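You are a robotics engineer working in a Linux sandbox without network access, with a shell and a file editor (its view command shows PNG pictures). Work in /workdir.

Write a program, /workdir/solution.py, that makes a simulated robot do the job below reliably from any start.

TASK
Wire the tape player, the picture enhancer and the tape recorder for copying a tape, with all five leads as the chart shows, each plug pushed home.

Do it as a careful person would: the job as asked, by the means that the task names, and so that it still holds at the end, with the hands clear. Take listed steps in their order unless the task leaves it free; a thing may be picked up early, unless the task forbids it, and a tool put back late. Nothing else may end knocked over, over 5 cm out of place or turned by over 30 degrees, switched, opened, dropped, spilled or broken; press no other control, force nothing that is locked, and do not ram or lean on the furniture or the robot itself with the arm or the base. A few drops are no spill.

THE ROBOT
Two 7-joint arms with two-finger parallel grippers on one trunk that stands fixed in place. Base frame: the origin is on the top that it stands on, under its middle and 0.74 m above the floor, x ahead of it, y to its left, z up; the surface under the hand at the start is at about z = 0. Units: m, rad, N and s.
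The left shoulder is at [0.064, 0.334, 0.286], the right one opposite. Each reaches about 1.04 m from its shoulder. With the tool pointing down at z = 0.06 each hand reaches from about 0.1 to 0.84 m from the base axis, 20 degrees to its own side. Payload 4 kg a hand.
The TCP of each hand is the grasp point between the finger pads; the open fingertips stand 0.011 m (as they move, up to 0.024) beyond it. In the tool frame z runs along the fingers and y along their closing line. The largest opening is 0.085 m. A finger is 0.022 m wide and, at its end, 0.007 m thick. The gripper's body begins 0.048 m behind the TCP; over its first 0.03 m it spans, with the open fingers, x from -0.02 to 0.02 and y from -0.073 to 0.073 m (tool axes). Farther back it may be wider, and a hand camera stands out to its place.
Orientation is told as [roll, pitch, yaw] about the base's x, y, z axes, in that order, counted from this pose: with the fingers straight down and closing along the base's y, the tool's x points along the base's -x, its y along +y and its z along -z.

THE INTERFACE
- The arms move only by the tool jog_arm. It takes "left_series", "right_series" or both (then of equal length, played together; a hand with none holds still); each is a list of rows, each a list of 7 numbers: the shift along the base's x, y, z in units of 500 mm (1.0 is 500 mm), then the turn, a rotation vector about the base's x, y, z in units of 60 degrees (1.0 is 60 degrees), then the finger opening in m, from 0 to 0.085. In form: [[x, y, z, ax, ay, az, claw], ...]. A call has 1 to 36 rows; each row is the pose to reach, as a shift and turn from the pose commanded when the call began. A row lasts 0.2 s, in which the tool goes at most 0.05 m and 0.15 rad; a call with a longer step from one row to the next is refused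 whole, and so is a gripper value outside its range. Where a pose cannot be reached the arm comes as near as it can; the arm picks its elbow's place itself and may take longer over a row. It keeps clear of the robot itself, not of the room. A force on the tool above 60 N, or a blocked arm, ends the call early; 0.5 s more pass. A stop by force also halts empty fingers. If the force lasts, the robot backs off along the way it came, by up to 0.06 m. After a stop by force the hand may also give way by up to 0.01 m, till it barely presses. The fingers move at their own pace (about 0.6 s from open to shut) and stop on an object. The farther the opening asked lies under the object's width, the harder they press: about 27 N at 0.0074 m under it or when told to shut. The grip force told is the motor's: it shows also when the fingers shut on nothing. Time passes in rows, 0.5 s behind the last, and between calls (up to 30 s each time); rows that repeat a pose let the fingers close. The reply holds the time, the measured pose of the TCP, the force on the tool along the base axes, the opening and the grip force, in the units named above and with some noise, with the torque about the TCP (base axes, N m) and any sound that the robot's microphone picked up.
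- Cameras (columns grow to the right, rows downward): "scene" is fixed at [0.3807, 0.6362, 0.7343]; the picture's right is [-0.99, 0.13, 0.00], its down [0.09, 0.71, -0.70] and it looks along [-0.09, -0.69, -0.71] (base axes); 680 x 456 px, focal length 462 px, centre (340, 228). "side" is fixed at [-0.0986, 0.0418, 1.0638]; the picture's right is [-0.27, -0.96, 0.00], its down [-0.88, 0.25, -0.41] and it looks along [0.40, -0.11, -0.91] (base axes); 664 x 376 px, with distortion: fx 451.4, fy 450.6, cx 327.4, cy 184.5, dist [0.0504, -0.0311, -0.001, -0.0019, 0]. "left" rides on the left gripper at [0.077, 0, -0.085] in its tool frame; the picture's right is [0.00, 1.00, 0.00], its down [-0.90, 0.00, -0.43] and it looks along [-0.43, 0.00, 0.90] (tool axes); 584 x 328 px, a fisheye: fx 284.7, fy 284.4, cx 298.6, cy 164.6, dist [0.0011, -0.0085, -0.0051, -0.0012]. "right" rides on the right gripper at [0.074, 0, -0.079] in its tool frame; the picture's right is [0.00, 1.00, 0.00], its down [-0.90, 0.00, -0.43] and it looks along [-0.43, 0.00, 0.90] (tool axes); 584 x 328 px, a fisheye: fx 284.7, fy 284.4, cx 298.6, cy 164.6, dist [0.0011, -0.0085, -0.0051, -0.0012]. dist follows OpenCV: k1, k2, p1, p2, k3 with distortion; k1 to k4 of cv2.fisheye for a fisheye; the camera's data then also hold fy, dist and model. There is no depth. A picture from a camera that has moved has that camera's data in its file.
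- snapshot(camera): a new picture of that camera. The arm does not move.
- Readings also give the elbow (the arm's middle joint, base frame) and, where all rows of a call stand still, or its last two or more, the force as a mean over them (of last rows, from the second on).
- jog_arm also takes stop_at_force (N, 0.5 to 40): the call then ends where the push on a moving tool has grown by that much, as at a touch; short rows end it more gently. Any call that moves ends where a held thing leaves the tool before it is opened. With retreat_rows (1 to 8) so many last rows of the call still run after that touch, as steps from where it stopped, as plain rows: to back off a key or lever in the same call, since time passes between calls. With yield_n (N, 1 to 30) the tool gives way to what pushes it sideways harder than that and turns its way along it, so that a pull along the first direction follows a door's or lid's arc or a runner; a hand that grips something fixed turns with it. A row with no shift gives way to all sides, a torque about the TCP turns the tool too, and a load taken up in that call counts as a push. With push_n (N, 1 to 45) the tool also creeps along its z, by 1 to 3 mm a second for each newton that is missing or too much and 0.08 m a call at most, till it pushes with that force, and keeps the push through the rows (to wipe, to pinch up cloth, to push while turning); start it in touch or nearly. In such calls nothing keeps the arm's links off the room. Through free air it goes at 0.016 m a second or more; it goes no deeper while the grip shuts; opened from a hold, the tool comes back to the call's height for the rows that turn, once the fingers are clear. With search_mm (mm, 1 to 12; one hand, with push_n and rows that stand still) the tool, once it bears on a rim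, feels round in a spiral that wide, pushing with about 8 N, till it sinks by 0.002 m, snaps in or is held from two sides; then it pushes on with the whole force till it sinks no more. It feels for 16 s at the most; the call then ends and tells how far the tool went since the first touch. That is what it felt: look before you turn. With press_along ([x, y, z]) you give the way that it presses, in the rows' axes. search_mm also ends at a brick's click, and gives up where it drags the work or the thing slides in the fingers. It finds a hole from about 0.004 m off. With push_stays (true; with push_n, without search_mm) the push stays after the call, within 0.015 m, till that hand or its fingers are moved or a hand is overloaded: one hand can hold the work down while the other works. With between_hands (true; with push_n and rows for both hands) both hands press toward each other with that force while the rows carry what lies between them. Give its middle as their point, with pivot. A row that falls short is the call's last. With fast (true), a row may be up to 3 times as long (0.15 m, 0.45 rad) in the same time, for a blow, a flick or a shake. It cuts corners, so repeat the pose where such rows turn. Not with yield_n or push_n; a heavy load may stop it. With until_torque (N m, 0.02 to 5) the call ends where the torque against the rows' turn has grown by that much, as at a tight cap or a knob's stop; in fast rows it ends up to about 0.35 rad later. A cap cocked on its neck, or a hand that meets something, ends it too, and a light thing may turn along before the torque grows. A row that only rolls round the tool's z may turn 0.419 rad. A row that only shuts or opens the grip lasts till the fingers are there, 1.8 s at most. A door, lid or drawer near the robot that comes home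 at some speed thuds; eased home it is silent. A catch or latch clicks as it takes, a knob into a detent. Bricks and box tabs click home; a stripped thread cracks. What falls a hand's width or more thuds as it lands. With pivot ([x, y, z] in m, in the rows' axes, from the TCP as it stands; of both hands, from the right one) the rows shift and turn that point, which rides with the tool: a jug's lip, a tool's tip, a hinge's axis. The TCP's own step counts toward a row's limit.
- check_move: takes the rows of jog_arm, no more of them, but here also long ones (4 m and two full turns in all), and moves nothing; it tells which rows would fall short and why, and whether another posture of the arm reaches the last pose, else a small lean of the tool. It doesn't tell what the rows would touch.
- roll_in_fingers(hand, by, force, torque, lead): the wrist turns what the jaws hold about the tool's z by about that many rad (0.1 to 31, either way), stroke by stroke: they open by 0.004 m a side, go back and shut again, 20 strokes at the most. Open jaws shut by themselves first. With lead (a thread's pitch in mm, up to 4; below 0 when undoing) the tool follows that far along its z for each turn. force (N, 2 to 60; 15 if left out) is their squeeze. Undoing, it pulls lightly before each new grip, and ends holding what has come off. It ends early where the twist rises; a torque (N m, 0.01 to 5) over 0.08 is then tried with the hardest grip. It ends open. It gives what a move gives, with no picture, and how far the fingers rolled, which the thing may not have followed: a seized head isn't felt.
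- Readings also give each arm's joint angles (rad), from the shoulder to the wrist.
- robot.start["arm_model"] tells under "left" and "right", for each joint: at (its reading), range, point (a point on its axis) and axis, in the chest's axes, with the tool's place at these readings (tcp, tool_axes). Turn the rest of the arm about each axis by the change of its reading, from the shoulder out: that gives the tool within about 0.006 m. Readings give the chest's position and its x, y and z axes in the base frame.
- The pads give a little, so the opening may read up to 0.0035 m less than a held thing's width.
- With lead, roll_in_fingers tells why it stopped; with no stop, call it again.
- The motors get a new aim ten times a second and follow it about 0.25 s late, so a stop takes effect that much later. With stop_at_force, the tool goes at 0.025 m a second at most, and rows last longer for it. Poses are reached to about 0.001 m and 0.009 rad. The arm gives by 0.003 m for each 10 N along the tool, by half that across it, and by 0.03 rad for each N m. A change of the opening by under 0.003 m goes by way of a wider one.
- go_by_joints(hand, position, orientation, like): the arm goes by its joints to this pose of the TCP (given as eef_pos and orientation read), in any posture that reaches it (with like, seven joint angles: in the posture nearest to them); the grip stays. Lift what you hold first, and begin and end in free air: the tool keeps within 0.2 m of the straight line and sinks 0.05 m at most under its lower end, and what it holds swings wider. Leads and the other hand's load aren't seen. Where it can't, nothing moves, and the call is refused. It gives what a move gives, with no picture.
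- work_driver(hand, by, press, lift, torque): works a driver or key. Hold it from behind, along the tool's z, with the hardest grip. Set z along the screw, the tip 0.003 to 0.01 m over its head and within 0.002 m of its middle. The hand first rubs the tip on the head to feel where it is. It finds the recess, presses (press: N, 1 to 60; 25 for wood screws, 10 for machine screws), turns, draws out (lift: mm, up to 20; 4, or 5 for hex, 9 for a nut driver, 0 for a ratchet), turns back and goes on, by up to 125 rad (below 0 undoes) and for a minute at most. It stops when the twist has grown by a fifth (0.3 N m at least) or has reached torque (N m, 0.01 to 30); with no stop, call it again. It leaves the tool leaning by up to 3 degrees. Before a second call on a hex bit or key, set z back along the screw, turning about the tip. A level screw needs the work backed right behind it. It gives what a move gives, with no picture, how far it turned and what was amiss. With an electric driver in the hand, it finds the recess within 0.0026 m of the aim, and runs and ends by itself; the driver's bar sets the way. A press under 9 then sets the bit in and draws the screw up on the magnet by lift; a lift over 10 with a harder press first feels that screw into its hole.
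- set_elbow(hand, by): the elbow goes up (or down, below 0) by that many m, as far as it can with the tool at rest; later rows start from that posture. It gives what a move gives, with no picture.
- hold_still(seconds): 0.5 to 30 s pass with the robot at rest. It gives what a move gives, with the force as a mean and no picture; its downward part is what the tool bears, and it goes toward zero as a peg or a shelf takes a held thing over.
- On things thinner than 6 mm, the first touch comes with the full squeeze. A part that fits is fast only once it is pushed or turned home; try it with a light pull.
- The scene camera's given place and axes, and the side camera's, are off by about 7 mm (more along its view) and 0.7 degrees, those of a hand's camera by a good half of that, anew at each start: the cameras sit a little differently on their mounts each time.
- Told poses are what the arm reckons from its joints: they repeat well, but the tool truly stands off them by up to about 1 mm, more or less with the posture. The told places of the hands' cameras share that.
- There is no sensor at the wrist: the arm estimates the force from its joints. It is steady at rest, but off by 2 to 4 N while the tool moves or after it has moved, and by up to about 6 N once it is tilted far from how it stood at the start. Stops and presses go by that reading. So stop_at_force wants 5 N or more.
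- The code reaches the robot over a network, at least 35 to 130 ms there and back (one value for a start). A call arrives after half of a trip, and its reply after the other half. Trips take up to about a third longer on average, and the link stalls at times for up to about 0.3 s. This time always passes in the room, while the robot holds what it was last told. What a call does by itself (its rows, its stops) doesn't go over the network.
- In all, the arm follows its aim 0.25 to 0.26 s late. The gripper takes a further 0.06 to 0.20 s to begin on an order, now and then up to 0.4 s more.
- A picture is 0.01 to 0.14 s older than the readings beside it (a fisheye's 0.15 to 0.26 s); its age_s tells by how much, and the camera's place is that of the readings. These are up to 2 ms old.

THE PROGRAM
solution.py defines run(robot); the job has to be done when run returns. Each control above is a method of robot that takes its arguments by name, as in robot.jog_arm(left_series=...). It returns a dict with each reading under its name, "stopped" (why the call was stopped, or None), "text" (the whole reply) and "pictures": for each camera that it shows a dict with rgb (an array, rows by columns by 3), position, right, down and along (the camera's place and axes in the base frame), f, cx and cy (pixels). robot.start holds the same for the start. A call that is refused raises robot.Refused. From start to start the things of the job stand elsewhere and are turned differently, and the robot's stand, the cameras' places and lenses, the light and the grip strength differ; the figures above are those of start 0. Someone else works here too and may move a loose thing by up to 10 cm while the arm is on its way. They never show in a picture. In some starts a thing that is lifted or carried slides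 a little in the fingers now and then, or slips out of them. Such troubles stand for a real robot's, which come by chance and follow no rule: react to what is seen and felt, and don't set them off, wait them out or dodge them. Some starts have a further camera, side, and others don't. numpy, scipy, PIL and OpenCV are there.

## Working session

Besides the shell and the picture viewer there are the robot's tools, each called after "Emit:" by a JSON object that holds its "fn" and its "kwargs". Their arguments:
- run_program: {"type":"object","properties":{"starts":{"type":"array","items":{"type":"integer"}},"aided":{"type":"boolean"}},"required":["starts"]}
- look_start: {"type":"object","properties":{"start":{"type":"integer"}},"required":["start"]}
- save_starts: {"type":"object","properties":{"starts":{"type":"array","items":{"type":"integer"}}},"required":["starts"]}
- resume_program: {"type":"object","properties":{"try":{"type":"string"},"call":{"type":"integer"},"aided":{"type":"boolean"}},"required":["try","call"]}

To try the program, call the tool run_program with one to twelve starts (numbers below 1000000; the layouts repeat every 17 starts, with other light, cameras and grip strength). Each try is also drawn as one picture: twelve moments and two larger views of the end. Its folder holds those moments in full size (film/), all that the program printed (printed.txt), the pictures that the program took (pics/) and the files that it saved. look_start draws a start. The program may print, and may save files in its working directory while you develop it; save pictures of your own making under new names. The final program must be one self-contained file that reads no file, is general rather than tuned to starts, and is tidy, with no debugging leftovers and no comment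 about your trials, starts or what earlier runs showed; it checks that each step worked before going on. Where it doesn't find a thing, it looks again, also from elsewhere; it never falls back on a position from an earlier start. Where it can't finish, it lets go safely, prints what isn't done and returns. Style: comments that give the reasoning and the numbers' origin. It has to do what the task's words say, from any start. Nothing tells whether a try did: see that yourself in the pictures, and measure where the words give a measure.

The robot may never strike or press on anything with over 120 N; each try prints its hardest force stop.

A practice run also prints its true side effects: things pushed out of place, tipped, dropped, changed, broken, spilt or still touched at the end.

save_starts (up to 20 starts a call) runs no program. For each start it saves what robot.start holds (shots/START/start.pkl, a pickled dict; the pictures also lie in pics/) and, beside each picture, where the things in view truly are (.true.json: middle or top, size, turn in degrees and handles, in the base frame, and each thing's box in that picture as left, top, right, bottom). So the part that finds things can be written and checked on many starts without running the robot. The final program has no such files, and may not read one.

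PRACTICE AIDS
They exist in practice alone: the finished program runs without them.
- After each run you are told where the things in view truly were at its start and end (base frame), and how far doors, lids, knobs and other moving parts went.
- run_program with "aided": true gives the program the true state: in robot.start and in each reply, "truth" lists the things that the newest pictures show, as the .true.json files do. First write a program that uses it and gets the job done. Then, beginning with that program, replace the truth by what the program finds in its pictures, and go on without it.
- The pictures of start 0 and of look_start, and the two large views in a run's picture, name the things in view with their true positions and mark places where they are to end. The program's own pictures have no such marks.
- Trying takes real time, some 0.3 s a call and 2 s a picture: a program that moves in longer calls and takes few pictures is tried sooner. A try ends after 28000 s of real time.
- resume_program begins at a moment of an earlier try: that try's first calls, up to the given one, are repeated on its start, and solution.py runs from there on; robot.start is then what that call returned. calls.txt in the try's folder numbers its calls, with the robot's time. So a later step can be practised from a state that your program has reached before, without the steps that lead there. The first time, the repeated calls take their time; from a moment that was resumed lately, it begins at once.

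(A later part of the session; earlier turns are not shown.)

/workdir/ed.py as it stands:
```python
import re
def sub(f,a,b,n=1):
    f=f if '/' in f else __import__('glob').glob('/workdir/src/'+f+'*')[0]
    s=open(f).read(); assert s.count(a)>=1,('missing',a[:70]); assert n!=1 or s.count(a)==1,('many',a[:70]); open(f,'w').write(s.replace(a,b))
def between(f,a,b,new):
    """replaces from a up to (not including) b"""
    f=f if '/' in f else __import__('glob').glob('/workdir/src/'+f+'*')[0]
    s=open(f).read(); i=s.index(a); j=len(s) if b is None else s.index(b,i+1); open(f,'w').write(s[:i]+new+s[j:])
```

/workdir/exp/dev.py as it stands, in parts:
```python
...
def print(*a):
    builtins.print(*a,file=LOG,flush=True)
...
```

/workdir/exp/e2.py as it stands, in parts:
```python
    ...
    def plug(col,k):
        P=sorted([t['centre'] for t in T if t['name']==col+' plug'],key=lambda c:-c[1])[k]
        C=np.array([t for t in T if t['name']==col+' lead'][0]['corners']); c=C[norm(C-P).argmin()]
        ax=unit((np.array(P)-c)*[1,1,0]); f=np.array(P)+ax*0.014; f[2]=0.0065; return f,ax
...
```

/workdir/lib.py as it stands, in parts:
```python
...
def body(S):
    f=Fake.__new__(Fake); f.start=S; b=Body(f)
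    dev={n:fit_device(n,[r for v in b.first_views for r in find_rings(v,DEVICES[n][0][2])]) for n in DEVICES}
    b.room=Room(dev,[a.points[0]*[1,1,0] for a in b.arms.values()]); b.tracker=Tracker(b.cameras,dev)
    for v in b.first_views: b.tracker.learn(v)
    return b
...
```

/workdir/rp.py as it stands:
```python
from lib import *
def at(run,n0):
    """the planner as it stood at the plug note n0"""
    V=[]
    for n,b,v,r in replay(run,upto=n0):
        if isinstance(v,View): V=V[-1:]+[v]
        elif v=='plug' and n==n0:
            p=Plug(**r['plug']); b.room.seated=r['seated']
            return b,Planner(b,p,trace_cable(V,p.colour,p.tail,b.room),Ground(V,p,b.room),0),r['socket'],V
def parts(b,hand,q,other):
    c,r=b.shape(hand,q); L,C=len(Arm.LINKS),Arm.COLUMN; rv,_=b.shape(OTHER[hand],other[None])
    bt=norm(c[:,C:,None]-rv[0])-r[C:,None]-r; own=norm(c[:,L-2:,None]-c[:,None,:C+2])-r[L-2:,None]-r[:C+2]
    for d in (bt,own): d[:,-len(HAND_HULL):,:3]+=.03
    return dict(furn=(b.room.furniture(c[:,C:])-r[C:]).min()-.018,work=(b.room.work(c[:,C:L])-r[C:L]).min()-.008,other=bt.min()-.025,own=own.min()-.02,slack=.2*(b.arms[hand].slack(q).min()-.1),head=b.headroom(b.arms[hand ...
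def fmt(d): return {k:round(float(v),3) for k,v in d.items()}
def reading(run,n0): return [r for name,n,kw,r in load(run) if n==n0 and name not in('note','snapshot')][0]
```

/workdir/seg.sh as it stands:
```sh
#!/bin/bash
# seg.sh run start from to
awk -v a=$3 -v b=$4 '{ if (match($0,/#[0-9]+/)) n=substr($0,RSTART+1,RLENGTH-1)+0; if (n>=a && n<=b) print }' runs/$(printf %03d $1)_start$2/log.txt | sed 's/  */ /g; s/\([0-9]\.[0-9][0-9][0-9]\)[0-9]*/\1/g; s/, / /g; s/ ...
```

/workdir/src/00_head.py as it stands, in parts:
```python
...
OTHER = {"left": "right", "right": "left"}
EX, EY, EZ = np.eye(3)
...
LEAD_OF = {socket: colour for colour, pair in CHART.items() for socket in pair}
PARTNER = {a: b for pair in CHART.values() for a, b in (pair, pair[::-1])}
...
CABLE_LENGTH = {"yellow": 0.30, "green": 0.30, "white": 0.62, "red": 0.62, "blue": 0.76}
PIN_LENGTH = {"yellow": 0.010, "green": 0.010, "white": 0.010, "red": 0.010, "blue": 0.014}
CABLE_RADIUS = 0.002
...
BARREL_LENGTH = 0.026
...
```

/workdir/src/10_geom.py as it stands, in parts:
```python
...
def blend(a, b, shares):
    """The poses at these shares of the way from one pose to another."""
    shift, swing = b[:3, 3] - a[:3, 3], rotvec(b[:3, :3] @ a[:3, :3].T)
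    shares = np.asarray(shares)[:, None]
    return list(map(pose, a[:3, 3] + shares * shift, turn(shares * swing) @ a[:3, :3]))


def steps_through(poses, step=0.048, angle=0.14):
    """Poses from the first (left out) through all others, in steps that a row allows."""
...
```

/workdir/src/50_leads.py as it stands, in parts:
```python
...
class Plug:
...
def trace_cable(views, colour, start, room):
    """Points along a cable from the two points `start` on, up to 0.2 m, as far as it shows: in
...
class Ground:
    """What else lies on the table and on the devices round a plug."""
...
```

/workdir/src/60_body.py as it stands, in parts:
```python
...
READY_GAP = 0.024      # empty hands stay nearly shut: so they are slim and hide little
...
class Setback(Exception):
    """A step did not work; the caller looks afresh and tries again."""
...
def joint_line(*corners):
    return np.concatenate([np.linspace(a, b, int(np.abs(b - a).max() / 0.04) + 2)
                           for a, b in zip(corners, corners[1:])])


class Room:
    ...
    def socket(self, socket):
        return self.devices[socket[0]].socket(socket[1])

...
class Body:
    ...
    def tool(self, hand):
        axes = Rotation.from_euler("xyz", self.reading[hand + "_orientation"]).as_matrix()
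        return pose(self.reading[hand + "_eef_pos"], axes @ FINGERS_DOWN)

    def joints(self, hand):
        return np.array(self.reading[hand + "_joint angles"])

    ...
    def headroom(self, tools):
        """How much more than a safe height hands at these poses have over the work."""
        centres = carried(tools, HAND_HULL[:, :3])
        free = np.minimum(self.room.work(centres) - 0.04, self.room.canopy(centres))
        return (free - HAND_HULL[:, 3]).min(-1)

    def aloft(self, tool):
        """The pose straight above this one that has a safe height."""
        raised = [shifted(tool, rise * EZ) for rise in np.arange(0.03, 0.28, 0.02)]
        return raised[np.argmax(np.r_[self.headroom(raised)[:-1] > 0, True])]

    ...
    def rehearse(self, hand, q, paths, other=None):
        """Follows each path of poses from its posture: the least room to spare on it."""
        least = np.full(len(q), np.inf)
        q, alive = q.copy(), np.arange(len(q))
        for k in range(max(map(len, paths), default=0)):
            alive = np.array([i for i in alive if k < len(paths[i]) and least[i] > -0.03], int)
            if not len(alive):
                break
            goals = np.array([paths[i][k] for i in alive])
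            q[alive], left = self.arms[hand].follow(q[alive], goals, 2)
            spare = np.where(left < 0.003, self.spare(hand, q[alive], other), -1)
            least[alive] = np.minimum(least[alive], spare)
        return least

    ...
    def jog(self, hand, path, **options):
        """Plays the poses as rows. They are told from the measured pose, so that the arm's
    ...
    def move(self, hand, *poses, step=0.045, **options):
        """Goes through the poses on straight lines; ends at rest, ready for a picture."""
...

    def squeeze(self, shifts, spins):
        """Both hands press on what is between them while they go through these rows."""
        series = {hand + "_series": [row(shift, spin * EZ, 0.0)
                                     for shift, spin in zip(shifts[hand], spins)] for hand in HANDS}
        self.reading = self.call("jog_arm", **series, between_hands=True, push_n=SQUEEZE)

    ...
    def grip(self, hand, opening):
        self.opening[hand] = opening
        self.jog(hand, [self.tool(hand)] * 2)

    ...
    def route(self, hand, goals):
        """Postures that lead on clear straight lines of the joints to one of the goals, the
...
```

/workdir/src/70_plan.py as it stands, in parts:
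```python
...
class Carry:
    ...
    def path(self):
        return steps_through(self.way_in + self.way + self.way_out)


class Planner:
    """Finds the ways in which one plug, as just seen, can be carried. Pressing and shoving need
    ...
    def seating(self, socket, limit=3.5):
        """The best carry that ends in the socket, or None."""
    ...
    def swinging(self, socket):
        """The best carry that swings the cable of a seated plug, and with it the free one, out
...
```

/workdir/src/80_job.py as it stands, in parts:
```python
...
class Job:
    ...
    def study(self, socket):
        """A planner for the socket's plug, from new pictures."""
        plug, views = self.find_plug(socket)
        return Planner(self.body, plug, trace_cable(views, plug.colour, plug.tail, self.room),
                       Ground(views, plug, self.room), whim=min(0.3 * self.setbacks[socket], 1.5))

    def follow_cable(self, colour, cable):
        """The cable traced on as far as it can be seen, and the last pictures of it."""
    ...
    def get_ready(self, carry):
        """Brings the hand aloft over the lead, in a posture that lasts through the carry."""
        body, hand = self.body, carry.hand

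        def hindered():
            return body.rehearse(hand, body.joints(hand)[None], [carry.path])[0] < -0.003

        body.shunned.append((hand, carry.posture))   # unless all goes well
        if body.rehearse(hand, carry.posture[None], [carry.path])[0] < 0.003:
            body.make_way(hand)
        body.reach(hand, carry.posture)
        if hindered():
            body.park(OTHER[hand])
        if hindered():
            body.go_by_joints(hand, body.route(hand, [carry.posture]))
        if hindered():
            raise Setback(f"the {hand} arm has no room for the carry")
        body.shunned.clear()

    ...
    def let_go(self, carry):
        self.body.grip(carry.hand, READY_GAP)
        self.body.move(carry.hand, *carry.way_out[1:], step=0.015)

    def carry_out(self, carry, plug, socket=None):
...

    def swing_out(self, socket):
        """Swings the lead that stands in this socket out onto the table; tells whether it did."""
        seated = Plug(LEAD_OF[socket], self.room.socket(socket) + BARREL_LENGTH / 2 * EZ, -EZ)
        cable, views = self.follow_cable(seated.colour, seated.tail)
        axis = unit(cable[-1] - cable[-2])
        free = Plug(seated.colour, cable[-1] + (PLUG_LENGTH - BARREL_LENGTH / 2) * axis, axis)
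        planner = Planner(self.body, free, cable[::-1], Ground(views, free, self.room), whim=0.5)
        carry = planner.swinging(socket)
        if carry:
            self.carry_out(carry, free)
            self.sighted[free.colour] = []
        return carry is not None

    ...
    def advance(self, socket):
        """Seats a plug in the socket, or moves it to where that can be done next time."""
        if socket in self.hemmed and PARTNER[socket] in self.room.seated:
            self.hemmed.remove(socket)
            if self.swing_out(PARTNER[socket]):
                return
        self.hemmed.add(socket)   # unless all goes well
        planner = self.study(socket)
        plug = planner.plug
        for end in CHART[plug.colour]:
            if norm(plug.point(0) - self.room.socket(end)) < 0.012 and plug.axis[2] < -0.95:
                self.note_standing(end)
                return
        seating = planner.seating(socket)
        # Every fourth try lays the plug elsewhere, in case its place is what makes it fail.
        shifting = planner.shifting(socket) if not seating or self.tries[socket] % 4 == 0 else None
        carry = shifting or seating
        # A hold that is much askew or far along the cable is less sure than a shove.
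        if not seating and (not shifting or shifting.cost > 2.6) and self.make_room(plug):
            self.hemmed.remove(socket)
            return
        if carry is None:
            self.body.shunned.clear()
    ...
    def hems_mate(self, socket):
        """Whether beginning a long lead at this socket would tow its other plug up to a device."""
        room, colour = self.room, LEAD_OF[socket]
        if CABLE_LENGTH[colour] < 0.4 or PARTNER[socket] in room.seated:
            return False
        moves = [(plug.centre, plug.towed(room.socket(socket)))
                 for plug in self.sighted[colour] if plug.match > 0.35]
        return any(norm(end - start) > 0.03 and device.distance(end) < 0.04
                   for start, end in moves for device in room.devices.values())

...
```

```bash
cd /workdir && export OMP_NUM_THREADS=1 OPENBLAS_NUM_THREADS=1; cat > tmp/e.py <<'E'
import sys; sys.path.insert(0,'/workdir')
from ed import *
sub('60','''            spare = np.where(left < 0.003, self.spare(hand, q[alive], other), -1)
''','''            # Where two joints line up, or the pose is out of reach, the arm falls behind.
            spare = np.minimum(self.spare(hand, q[alive], other), 0.025 - 3 * left)
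''')
sub('60','''    def squeeze(self, shifts, spins):''','''    def rise(self, hand):
        """Lifts a hand that is under a safe height up to it, or as far as the arm has room."""
        here = self.tool(hand)
        if self.headroom(here) < -0.005:
            for goal in blend(here, self.aloft(here), (1, 0.6, 0.3)):
                with contextlib.suppress(Refusal):
                    self.move(hand, goal, step=0.02)
                    return

    def squeeze(self, shifts, spins):''')
sub('80','''        self.body.grip(carry.hand, READY_GAP)
        self.body.move(carry.hand, *carry.way_out[1:], step=0.015)
''','''        body, hand = self.body, carry.hand
        body.grip(hand, READY_GAP)
        body.jog(hand, steps_through([body.tool(hand), *carry.way_out[1:]], 0.015))
        body.rise(hand)   # a lead that is now done stands higher than it did
''')
sub('00','''PIN_LENGTH =''','''SHORT_LEADS = ("yellow", "green")
PIN_LENGTH =''')
sub('60','CABLE_LENGTH[colour] < 0.4','colour in SHORT_LEADS',0)
sub('80','CABLE_LENGTH[colour] < 0.4','colour in SHORT_LEADS')
sub('80','''        return Planner(self.body, plug, trace_cable(views, plug.colour, plug.tail, self.room),
                       Ground(views, plug, self.room), whim=min(0.3 * self.setbacks[socket], 1.5))
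''','''        whim = min(0.3 * max(self.setbacks[socket], self.tries[socket] - 1), 1.5)
        return Planner(self.body, plug, trace_cable(views, plug.colour, plug.tail, self.room),
                       Ground(views, plug, self.room), whim)
''')
sub('80','''        if socket in self.hemmed and PARTNER[socket] in self.room.seated:
            self.hemmed.remove(socket)
''','''        second = PARTNER[socket] in self.room.seated
        if socket in self.hemmed and second:
            self.hemmed.remove(socket)
''')
sub('80','''        # Every fourth try lays''','''        moves = self.tries[socket] - self.setbacks[socket]
        if not seating and second and plug.colour in SHORT_LEADS and moves % 3 == 2:
            self.tries[socket] += 1
            raise Setback(f"the {plug.colour} plug springs back from where it is laid")
        # Every fourth try lays''')
E
python3 tmp/e.py; sed -n '/def advance/,/def hems_mate/p' src/80_job.py
```

```text
    def advance(self, socket):
        """Seats a plug in the socket, or moves it to where that can be done next time."""
        second = PARTNER[socket] in self.room.seated
        if socket in self.hemmed and second:
            self.hemmed.remove(socket)
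            if self.swing_out(PARTNER[socket]):
                return
        self.hemmed.add(socket)   # unless all goes well
        planner = self.study(socket)
        plug = planner.plug
        for end in CHART[plug.colour]:
            if norm(plug.point(0) - self.room.socket(end)) < 0.012 and plug.axis[2] < -0.95:
                self.note_standing(end)
                return
        seating = planner.seating(socket)
        moves = self.tries[socket] - self.setbacks[socket]
        if not seating and second and plug.colour in SHORT_LEADS and moves % 3 == 2:
            self.tries[socket] += 1
            raise Setback(f"the {plug.colour} plug springs back from where it is laid")
        # Every fourth try lays the plug elsewhere, in case its place is what makes it fail.
        shifting = planner.shifting(socket) if not seating or self.tries[socket] % 4 == 0 else None
        carry = shifting or seating
        # A hold that is much askew or far along the cable is less sure than a shove.
        if not seating and (not shifting or shifting.cost > 2.6) and self.make_room(plug):
            self.hemmed.remove(socket)
            return
        if carry is None:
            self.body.shunned.clear()
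            raise Setback(f"no way to take the {plug.colour} plug where it lies")
        if self.setbacks[socket] % 4:
            self.hemmed.remove(socket)
        self.carry_out(carry, plug, None if shifting else socket)
        self.hemmed.discard(socket)
        for other in self.sighted[plug.colour]:
            other.centre = other.towed(carry.end[:3, 3], arched=not shifting)
        if shifting:
            centre = outward(carry.end, (carry.grasp.station - BARREL_LENGTH / 2) * EX)
            self.sighted[plug.colour].append(Plug(plug.colour, centre, carry.end[:3, 0], 1.0))

    def hems_mate(self, socket):
```

```bash
cd /workdir && export OMP_NUM_THREADS=1 OPENBLAS_NUM_THREADS=1; cat > tmp/e.py <<'E'
import sys; sys.path.insert(0,'/workdir')
from ed import *
between('80','        second = PARTNER[socket] in self.room.seated\n        if socket in self.hemmed','        self.hemmed.add(socket)','''        if socket in self.hemmed and self.swing_out(socket):
            return
''')
between('80','        moves = self.tries[socket] - self.setbacks','        # Every fourth','''        # A short cable may spring its plug back from wherever it is laid near by.
        laid_twice = (self.tries[socket] - self.setbacks[socket]) % 3 == 2
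        if not seating and laid_twice and plug.colour in SHORT_LEADS and self.swing_out(socket):
            return
''')
between('80','    def swing_out(','        cable, views = self.follow_cable(seated','''    def swing_out(self, socket):
        """Swings the socket's lead round its other, seated plug and out onto the table; tells
        whether it did."""
        self.hemmed.discard(socket)
        other = PARTNER[socket]
        if other not in self.room.seated:
            return False
        seated = Plug(LEAD_OF[other], self.room.socket(other) + BARREL_LENGTH / 2 * EZ, -EZ)
''')
sub('80','planner.swinging(socket)','planner.swinging(other)')
E
python3 tmp/e.py; awk 'length>100 {print FILENAME": "FNR": "$0}' src/*.py; cat > t17.py <<'E'
from rp import *
b,P,s,V=at('39.119',int(sys.argv[1]))
c=P.seating(s); print(c.hand,c.posture,c.cost); h=c.hand
b.reading=reading('39.119',int(sys.argv[2])); o=b.joints(OTHER[h]); print(b.joints(h),o, b.headroom(b.tool(h)))
line=joint_line(b.joints(h),c.posture)
for q in line[::-8][::-1]: print(q.round(2),fmt(parts(b,h,q[None],o)))
t=time.time(); print(b.route(h,[c.posture]),time.time()-t)
E
./seg.sh 39 119 174 192 | cut -c1-100 | grep -v close_v
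```

```text
 guess #174 green [ 0.289 -0.418 0.006] head -155 match 0.83
 PLUG #182 [ 0.286 -0.419 0.015] head -149 tilt -42 match 0.86 err [-0.9 -1.5 -1.4] yaw 123.0 tilt 4
 SEAT left roll 30 lean 58 skew 0 rev 0 st 0.019 side 165 to [ 0.359 -0.144 0.08 ] cost 1.85
 #183 get_ready right [0.350 -0.328 0.718] F [-1.0 -0.7 -0.4] gap 0.024
 #184 get_ready go_ right [0.351 -0.328 0.719] F [0.0 1.3 0.1] gap 0.024
Setback: no clear way for the left arm.
== #184 t418 green ('enhancer' 'OUT') 2
 guess #184 green [ 0.286 -0.419 0.016] head -149 match 0.80
 PLUG #190 [ 0.286 -0.418 0.015] head -149 tilt -42 match 0.85 err [-0.7 -0.9 -1.4] yaw 123.0 tilt 4
 SEAT left roll 30 lean 58 skew 0 rev 0 st 0.019 side 165 to [ 0.359 -0.144 0.08 ] cost 2.02
 #191 get_ready right [0.350 -0.328 0.720] F [0.4 0.9 -0.9] gap 0.024
Setback: no clear way for the left arm.
== #191 t434 green ('enhancer' 'OUT') 3
 guess #191 green [ 0.286 -0.418 0.016] head -149 match 0.80
```

```bash
cd /workdir && ls && cat mk.sh && ./mk.sh && awk 'length>100' src/*.py | head && wc -l solution.py && python3 -c "import ast;ast.parse(open('solution.py').read())" && diff -r old/src_039 src
```

```text
__pycache__
c1.py
c2.py
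c3.py
c4.py
ed.py
ev.py
exp
fin.py
h1.py
k0.py
k1.py
k2.py
k3.py
k4.py
k5.py
k6.py
k7.py
k8.py
lg.sh
lib.py
mk.sh
mock.py
mont.py
mv.py
old
p1.py
p2.py
pics
pl.py
pp.sh
rp.py
runs
seg.sh
shots
show.py
sm.py
solution.py
src
start0
t1.py
t10.py
t10b.py
t11.py
t12.py
t13.py
t14.py
t15.py
t16.py
t17.py
t18.py
t19.py
t2.py
t20.py
t3.py
t4.py
t5.py
t6.py
t7.py
t8.py
t9.py
tl.sh
tmp
vis.py
#!/bin/bash
# mk.sh [exp files]: concatenates the sources (and development extras) into solution.py
cd /workdir; cat src/*.py "$@" > solution.py; python3 -m py_compile solution.py; date
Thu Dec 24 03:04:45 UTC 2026
2453 solution.py
diff -r old/src_039/00_head.py src/00_head.py
51a52
> SHORT_LEADS = ("yellow", "green")
diff -r old/src_039/60_body.py src/60_body.py
103c103
<                 rise = (0.17 if CABLE_LENGTH[colour] < 0.4 else 0.02) * EZ
---
>                 rise = (0.17 if colour in SHORT_LEADS else 0.02) * EZ
116c116
<                 height = 0.13 if CABLE_LENGTH[colour] < 0.4 else 0.09
---
>                 height = 0.13 if colour in SHORT_LEADS else 0.09
235c235,236
<             spare = np.where(left < 0.003, self.spare(hand, q[alive], other), -1)
---
>             # Where two joints line up, or the pose is out of reach, the arm falls behind.
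>             spare = np.minimum(self.spare(hand, q[alive], other), 0.025 - 3 * left)
279a281,289
> 
>     def rise(self, hand):
>         """Lifts a hand that is under a safe height up to it, or as far as the arm has room."""
>         here = self.tool(hand)
>         if self.headroom(here) < -0.005:
>             for goal in blend(here, self.aloft(here), (1, 0.6, 0.3)):
>                 with contextlib.suppress(Refusal):
>                     self.move(hand, goal, step=0.02)
>                     return
diff -r old/src_039/80_job.py src/80_job.py
153a154
>         whim = min(0.3 * max(self.setbacks[socket], self.tries[socket] - 1), 1.5)
155c156
<                        Ground(views, plug, self.room), whim=min(0.3 * self.setbacks[socket], 1.5))
---
>                        Ground(views, plug, self.room), whim)
295,296c296,299
<         self.body.grip(carry.hand, READY_GAP)
<         self.body.move(carry.hand, *carry.way_out[1:], step=0.015)
---
>         body, hand = self.body, carry.hand
>         body.grip(hand, READY_GAP)
>         body.jog(hand, steps_through([body.tool(hand), *carry.way_out[1:]], 0.015))
>         body.rise(hand)   # a lead that is now done stands higher than it did
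364,365c367,373
<         """Swings the lead that stands in this socket out onto the table; tells whether it did."""
<         seated = Plug(LEAD_OF[socket], self.room.socket(socket) + BARREL_LENGTH / 2 * EZ, -EZ)
---
>         """Swings the socket's lead round its other, seated plug and out onto the table; tells
>         whether it did."""
>         self.hemmed.discard(socket)
>         other = PARTNER[socket]
>         if other not in self.room.seated:
>             return False
>         seated = Plug(LEAD_OF[other], self.room.socket(other) + BARREL_LENGTH / 2 * EZ, -EZ)
370c378
<         carry = planner.swinging(socket)
---
>         carry = planner.swinging(other)
473,476c481,482
<         if socket in self.hemmed and PARTNER[socket] in self.room.seated:
<             self.hemmed.remove(socket)
<             if self.swing_out(PARTNER[socket]):
<                 return
---
>         if socket in self.hemmed and self.swing_out(socket):
>             return
484a491,494
>         # A short cable may spring its plug back from wherever it is laid near by.
>         laid_twice = (self.tries[socket] - self.setbacks[socket]) % 3 == 2
>         if not seating and laid_twice and plug.colour in SHORT_LEADS and self.swing_out(socket):
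>             return
508c518
<         if CABLE_LENGTH[colour] < 0.4 or PARTNER[socket] in room.seated:
---
>         if colour in SHORT_LEADS or PARTNER[socket] in room.seated:
```

```bash
cd /workdir && cat src/00_head.py && sed -n 1,330p src/80_job.py
```

```text
"""Wires the tape player, the picture enhancer and the tape recorder as the chart shows.

The hand cameras find the devices by their rows of coloured socket rings, and each plug by its
colour and outline. One hand picks the plug up, stands it on its pin and pushes it into its socket
until it is heard to snap. A plug that can't be taken so is first laid somewhere better, and a
device that stands on a cable is set back a little. After any mishap the program looks afresh and
tries again; at the end it looks at every socket and draws both arms up.
"""
import contextlib
import functools
import itertools
import re
from dataclasses import dataclass, replace

import cv2
import numpy as np
from scipy import ndimage
from scipy.spatial import cKDTree
from scipy.spatial.transform import Rotation

HANDS = ("left", "right")
OTHER = {"left": "right", "right": "left"}
EX, EY, EZ = np.eye(3)
FINGERS_DOWN = np.diag([-1.0, 1.0, -1.0])  # the tool's axes at orientation [0, 0, 0]

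# The chart, line by line: the lead's colour and the two sockets that it joins.
CHART = {
    "yellow": (("player", "VIDEO OUT"), ("enhancer", "IN")),
    "green": (("enhancer", "OUT"), ("recorder", "VIDEO IN")),
    "white": (("player", "SOUND 1"), ("recorder", "SOUND 1")),
    "red": (("player", "SOUND 2"), ("recorder", "SOUND 2")),
    "blue": (("player", "PAUSE"), ("recorder", "PAUSE")),
}
LEAD_OF = {socket: colour for colour, pair in CHART.items() for socket in pair}
PARTNER = {a: b for pair in CHART.values() for a, b in (pair, pair[::-1])}

# The devices as measured (m): depth, width and height; and for each labelled socket the colour
# of its ring and how far it lies to the left of the middle. All sockets are holes in the top.
DEVICES = {
    "player": ((0.19, 0.25, 0.075), {"PAUSE": ("blue", 0.075), "SOUND 1": ("white", 0.025),
                                     "SOUND 2": ("red", -0.025), "VIDEO OUT": ("yellow", -0.075)}),
    "recorder": ((0.19, 0.25, 0.075), {"VIDEO IN": ("yellow", 0.075), "SOUND 1": ("white", 0.025),
                                       "SOUND 2": ("red", -0.025), "PAUSE": ("blue", -0.075)}),
    "enhancer": ((0.12, 0.14, 0.060), {"IN": ("yellow", 0.03), "OUT": ("yellow", -0.03)}),
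}
SOCKET_INSET = 0.040   # from a device's front to its row of sockets
RING_RADIUS = 0.011

# The leads as measured (m). A plug is a pin, a barrel, whose face comes to sit on the device,
# and a tapering sleeve from which the cable leaves.
CABLE_LENGTH = {"yellow": 0.30, "green": 0.30, "white": 0.62, "red": 0.62, "blue": 0.76}
SHORT_LEADS = ("yellow", "green")
PIN_LENGTH = {"yellow": 0.010, "green": 0.010, "white": 0.010, "red": 0.010, "blue": 0.014}
CABLE_RADIUS = 0.002
BARREL_RADIUS = 0.0065
BARREL_LENGTH = 0.026
PLUG_LENGTH = 0.038    # barrel and sleeve


# ---------------------------------------------------------------------------------------------
# The job
# ---------------------------------------------------------------------------------------------

# From the middle of the row outward: so no finished lead hangs over a socket that is still
# empty, and the hand, which ends up on the outer side, meets no standing plug.
ORDER = [("player", "VIDEO OUT"), ("enhancer", "IN"),
         ("recorder", "VIDEO IN"), ("enhancer", "OUT"),
         ("player", "SOUND 2"), ("recorder", "SOUND 1"),
         ("player", "SOUND 1"), ("recorder", "SOUND 2"),
         ("player", "PAUSE"), ("recorder", "PAUSE")]
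# Where to look for a plug, the likeliest first: so far ahead of the enhancer's middle, and so
# far aside toward the socket's end of the lead. One picture covers about 0.5 by 0.3 m well.
SEARCH = [(-0.17, 0.2), (-0.17, -0.2), (-0.1, 0.42), (-0.1, -0.42), (0, 0.12), (0, -0.12),
          (-0.3, 0.1), (-0.3, 0.5), (-0.3, -0.5), (0.03, 0.4), (0.03, -0.4)]
MOST_TRIES = 14        # for each socket
MOST_DEVICE_MOVES = 8
MOST_TIME = 5000       # s; a try at a socket takes about a minute
TUG = 11               # N; a free lead pulls with under 1 N, but the reading drifts by up to 6
SHUT = 0.0008          # a gap under this holds nothing: a 4 mm cable, less what the pads give


class Job:
    def __init__(self, robot):
        self.body, self.room = Body(robot), None
        self.first_places, self.left_at = {}, {}          # of the devices
        self.device_moves = 0
        self.sighted = {colour: [] for colour in CHART}   # free plugs, roughly, as last seen
        self.missed = np.zeros(3)                         # where a plug last seemed to be gone
        self.tries, self.setbacks = dict.fromkeys(ORDER, 0), dict.fromkeys(ORDER, 0)
        # Sockets that need attention, because their plug ...
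        self.caught = []        # ... may have its cable under a device
        self.hemmed = set()     # ... could not be got at
        self.unsure = set()     # ... may or may not stand in them
        self.loose = []         # ... may have popped, the likeliest first
        self.strained = set()   # ... was tugged at: it creeps up by 4 mm before it pops

    # Looking

    def find_devices(self):
        body, views = self.body, list(self.body.first_views)
        for hand in HANDS:
            body.grip(hand, READY_GAP)
        for pan in (0.3, -0.6, 0.3, None):
            devices = {name: fit_device(name, [r for v in views for r in find_rings(v, size[2])])
                       for name, (size, _) in DEVICES.items()}
            if all(devices.values()):
                break
            if pan is None:
                raise Setback("not all three devices were found")
            for hand in HANDS:   # back and up from where they start, the hands meet nothing
                tool = body.tool(hand)
                goal = pose(tool[:3, 3] + [-0.035, 0, 0.02], turn(pan * EX) @ tool[:3, :3])
                body.jog(hand, steps_through([tool, goal, goal]))
                views.append(body.view(hand))
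        self.room = body.room = Room(devices, [flat(arm.points[0]) for arm in body.arms.values()])
        body.tracker = Tracker(body.cameras, devices)
        for view in views:
            body.tracker.learn(view)

    def note_plugs(self, view, colours):
        for colour in colours:
            for plug in spot_plugs(view, colour, self.room):
                same = [p for p in self.sighted[colour] if norm(p.centre - plug.centre) < 0.03]
                self.forget(plug, 0.03)
                self.sighted[colour].append(max(same + [plug], key=lambda p: p.match))

    def forget(self, plug, within=0.05):
        self.sighted[plug.colour] = [p for p in self.sighted[plug.colour]
                                     if norm(p.centre - plug.centre) > within]

    def survey(self, ahead, aside, colours):
        """Looks down on a part of the table, counted from the middle of the enhancer."""
        target = self.room.devices["enhancer"].frame[:3, 3] + [ahead, aside, 0]
        eyes = [np.array([x, target[1] - share * aside, z])
                for share in (0, 0.2) for z in (0.38, 0.44)
                for x in np.clip(target[0] + np.array([-0.04, 0.04]), 0.22, 0.4)]
        view = self.body.look_at("left" if aside > 0 else "right", target, eyes, (EX, -EX))
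        if view:
            self.note_plugs(view, colours)

    def close_view(self, guess, sides):
        """A picture of the plug from as near as can be, and from about one of two angles
        (degrees) round its axis; or None."""
        along, target = level(heading(guess.axis)), guess.point(0.03)
        others = (sides[0] + 12, sides[1] - 12, sides[0] - 15, sides[1] + 15)
        for distances, hand, angles in itertools.product(
                ((0.2, 0.25, 0.3), (0.35, 0.4)), hands_for(target + 0.15 * along), (sides, others)):
            for distance in distances:
                eyes = [target + distance * unit(turn(angle * along) @ EZ + slant * along)
                        for angle in np.radians(angles) for slant in (-0.3, 0, 0.3)]
                eyes = [eye for eye in eyes if self.room.in_sight(eye, guess.centre)]
                view = self.body.look_at(hand, target, eyes)
                if view:
                    return view
        return None

    def close_views(self, guess):
        """Two pictures from either side of the plug: a cable shows its height only across it."""
        first = self.close_view(guess, (-20, 20))
        if first is None:
            return []
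        sight, across = first.eye - guess.point(0.03), np.cross(level(heading(guess.axis)), EZ)
        side = np.degrees(np.arctan2(sight @ across, sight[2]))
        second = self.close_view(guess, (side - 40, side + 40))
        return [first, second] if second else [first]

    def find_plug(self, socket):
        """A free plug of the socket's lead, measured from close by, with the pictures. If both
        are free it takes the one at the socket's end of the lead."""
        colour, free = LEAD_OF[socket], 2 - (PARTNER[socket] in self.room.seated)
        here, there = self.room.socket(socket)[1], self.room.socket(PARTNER[socket])[1]
        side, checked = np.sign(here - there), []
        parts = [(ahead, aside * side) for ahead, aside in SEARCH]

        def credit(plug):
            return plug.match - 0.15 * sum(norm(plug.centre - place) < 0.04 for place in checked)

        def fitness(plug):
            aside = np.clip(plug.centre[1] - (here + there) / 2, -0.3, 0.3)
            return side * (0.03 * plug.axis[1] + 0.3 * aside)

        for _ in range(25):
            # The more of the table has been searched, the poorer a guess is worth a close look.
            early = len(parts) > 7
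            least = 0.42 if early else LEAST_MATCH if parts else 0.6 * LEAST_MATCH
            likely = [p for p in self.sighted[colour] if credit(p) > least]
            guess = max(likely, default=None, key=lambda p: min(credit(p), 0.5) + fitness(p))
            if guess is None or (early and len(likely) < free and fitness(guess) < 0):
                if not parts:
                    break
                self.survey(*parts.pop(0), [colour])
                continue
            self.forget(guess)
            checked.append(guess.centre)
            views = self.close_views(guess)
            plug = locate_plug(views, colour, guess.centre, self.room) if len(views) == 2 else None
            if plug is None:
                for view in views:
                    self.note_plugs(view, [colour])
                continue
            self.forget(plug)
            self.sighted[colour].append(replace(plug, match=0.8))
            seen_across = abs(plug.axis @ unit(views[0].eye - views[1].eye)) < 0.75
            if seen_across and norm(plug.centre - guess.centre) < 0.08:
                return settled(plug, self.room), views
        raise Setback(f"no free {colour} plug was found")

    def study(self, socket):
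        """A planner for the socket's plug, from new pictures."""
        plug, views = self.find_plug(socket)
        whim = min(0.3 * max(self.setbacks[socket], self.tries[socket] - 1), 1.5)
        return Planner(self.body, plug, trace_cable(views, plug.colour, plug.tail, self.room),
                       Ground(views, plug, self.room), whim)

    def follow_cable(self, colour, cable):
        """The cable traced on as far as it can be seen, and the last pictures of it."""
        body, views = self.body, []
        while len(cable) * CABLE_STEP < CABLE_LENGTH[colour]:
            target, views = cable[-1] + 0.04 * unit(cable[-1] - cable[-2]), []
            near, far = hands_for(target)
            for slant in ((-0.5, 0), (0, 0.4), (0, -0.4)):
                eyes = [target + distance * unit([slant[0] + nearer, slant[1], 1])
                        for distance in (0.24, 0.3, 0.36) for nearer in (0, -0.2)]
                views.append(body.look_at(near, target, eyes) or body.look_at(far, target, eyes))
            views = [view for view in views if view]
            if len(views) < 2:
                raise Setback(f"the {colour} cable is out of sight")
            more = trace_cable(views, colour, cable[-2:], self.room)
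            cable = np.r_[cable, more[1:]]
            if len(more) * CABLE_STEP < 0.15:   # it ended within these pictures
                break
        return cable[:int(CABLE_LENGTH[colour] / CABLE_STEP)], views

    def look_down(self, sockets):
        """Pictures of the sockets from up to three sides, one at a time."""
        for slant in ((-0.3, 0), (-0.1, 0.35), (-0.6, -0.3)):
            target = np.mean([self.room.socket(socket) for socket in sockets], 0)
            near, far = hands_for(target)
            eyes = [target + distance * unit([*slant, 1]) for distance in (0.26, 0.3, 0.34)]
            view = (self.body.look_at(near, target, eyes, (EX, -EX))
                    or self.body.look_at(far, target, eyes))
            if view:
                yield view

    def measure(self, guess):
        """Finds a device anew that may have moved."""
        self.body.tracker.reset(guess)
        for _ in self.look_down([(guess.name, label) for label in guess.sockets]):
            if self.body.tracker.sure_of(guess.name):
                self.left_at[guess.name] = self.room.devices[guess.name]
                return
        raise Setback(f"the {guess.name} is not where it was thought to be")

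    def review(self):
        """Looks at the unsure sockets of one device. Where no hole shows, a plug stands."""
        room, name = self.room, min(self.unsure)[0]
        covered = [socket for socket in self.unsure if socket[0] == name]
        self.unsure -= set(covered)
        for view in self.look_down(covered):
            for socket in [s for s in covered if seen_empty(view, room.socket(s))]:
                covered.remove(socket)
                if socket in room.seated:
                    del room.seated[socket]
                    self.strained |= {PARTNER[socket]} & set(room.seated)
            if not covered or (self.all_snapped() and set(covered) <= set(room.seated)):
                return
        for socket in set(covered) - set(room.seated):
            self.note_standing(socket)

    def note_standing(self, socket):
        self.room.seated[socket] = self.room.front(socket)
        self.loose.insert(0, socket)

    def all_snapped(self):
        return self.body.snaps - self.body.pops >= len(self.room.seated)

    # Handling leads

    def get_ready(self, carry):
        """Brings the hand aloft over the lead, in a posture that lasts through the carry."""
        body, hand = self.body, carry.hand

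        def hindered():
            return body.rehearse(hand, body.joints(hand)[None], [carry.path])[0] < -0.003

        body.shunned.append((hand, carry.posture))   # unless all goes well
        if body.rehearse(hand, carry.posture[None], [carry.path])[0] < 0.003:
            body.make_way(hand)
        body.reach(hand, carry.posture)
        if hindered():
            body.park(OTHER[hand])
        if hindered():
            body.go_by_joints(hand, body.route(hand, [carry.posture]))
        if hindered():
            raise Setback(f"the {hand} arm has no room for the carry")
        body.shunned.clear()

    def take(self, carry, plug):
        body, hand, grasp = self.body, carry.hand, carry.grasp
        body.opening[hand] = grasp.gap
        body.lower(hand, *carry.way_in[:2])
        if grasp.station < BARREL_LENGTH and self.has_gone(plug, body.view(hand)):
            raise Setback("the plug is not where it was measured")
        # A cable is so thin that the fingertips have to graze what it lies on.
        deeper = 0.001 * (grasp.station > BARREL_LENGTH)
        body.feel(hand, shifted(grasp.tool, -deeper * grasp.frame[:3, 2]))
        body.grip(hand, 0.0)
        self.check_hold(carry)

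    def has_gone(self, plug, view):
        """Whether the plug was moved while the arm was on its way. If it was missed at this same
        place before, and yet was found there again, it is only in the hand's shadow."""
        if not view.shows(plug.centre) or self.room.hides(view.eye, plug.tail).any():
            return False
        again = refine_plug([view], plug, lying=True)
        if again.match > LEAST_MATCH / 2 and norm(again.centre - plug.centre) < 0.008:
            return False
        before, self.missed = self.missed, plug.centre
        return norm(plug.centre - before) > 0.004

    def check_hold(self, carry):
        gap = self.body.gap(carry.hand)
        # On the 13 mm barrel, or else on the cable or the sleeve; the pads give a little.
        least, most = (0.0112, 0.015) if carry.grasp.station < BARREL_LENGTH else (SHUT, 0.014)
        if not least < gap < most:
            raise Setback(f"the fingers are {1000 * gap:.1f} mm apart, which is no proper hold")

    def push_home(self, carry, socket):
        """Pushes the held plug in until it snaps: straight, then feeling round, then harder."""
        body, hand = self.body, carry.hand
        body.view(hand)   # the rings, from close by, set the socket's place right
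        shift = self.room.socket(socket) + GRIP_STATION * EZ - carry.end[:3, 3]
        if norm(shift) > 0.01:
            raise Setback("the device has moved")
        over, home = shifted(carry.way[-1], shift), shifted(carry.way_out[0], shift)
        body.move(hand, over)
        heard = body.snaps
        # The aim lies deeper by what the arm gives under the push.
        body.move(hand, shifted(home, -0.008 * EZ), step=0.002, stop_at_force=15)
        for options in ({"push_n": 16, "search_mm": 5}, {"push_n": 24}):
            if body.snaps == heard:
                self.check_hold(carry)
                body.jog(hand, [body.tool(hand)] * 2, press_along=[0, 0, -1], **options)
        if body.snaps == heard:
            raise Setback("the plug did not snap in")
        self.bear_down(hand)

    def bear_down(self, hand):
        """After a stop the hand gives way, which draws a plug up to 2 mm back out of its seat."""
        self.body.jog(hand, [self.body.tool(hand)] * 4, press_along=[0, 0, -1], push_n=18)

    def let_go(self, carry):
        body, hand = self.body, carry.hand
        body.grip(hand, READY_GAP)
        body.jog(hand, steps_through([body.tool(hand), *carry.way_out[1:]], 0.015))
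        body.rise(hand)   # a lead that is now done stands higher than it did

    def carry_out(self, carry, plug, socket=None):
        """Makes the carry: into the socket, or else onto its resting place. After a mishap it
        lays the lead back where it was."""
        body, hand, seated = self.body, carry.hand, self.room.seated
        self.get_ready(carry)
        try:
            self.take(carry, plug)
            for part in (carry.way[:1], carry.way[1:]):
                stopped = body.move(hand, *part, step=0.02, stop_at_force=TUG)
                self.check_hold(carry)
                if stopped:
                    self.caught += [end for end in CHART[plug.colour] if end not in seated]
                    self.strained |= set(CHART[plug.colour]) & set(seated)
                    raise Setback("the lead is caught")
            if socket:
                self.unsure.add(socket)
                self.push_home(carry, socket)
                self.unsure.remove(socket)
                seated[socket] = -carry.end[:3, 2]
            else:
                body.move(hand, carry.way_out[0], step=0.004, stop_at_force=7)
        except Setback as setback:
            if isinstance(setback, Refusal):
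                body.shunned.append((hand, carry.posture))
            if body.gap(hand) < SHUT:
                self.forget(plug)
            self.lay_back(carry)
            raise
        self.forget(plug)
        self.let_go(carry)
```

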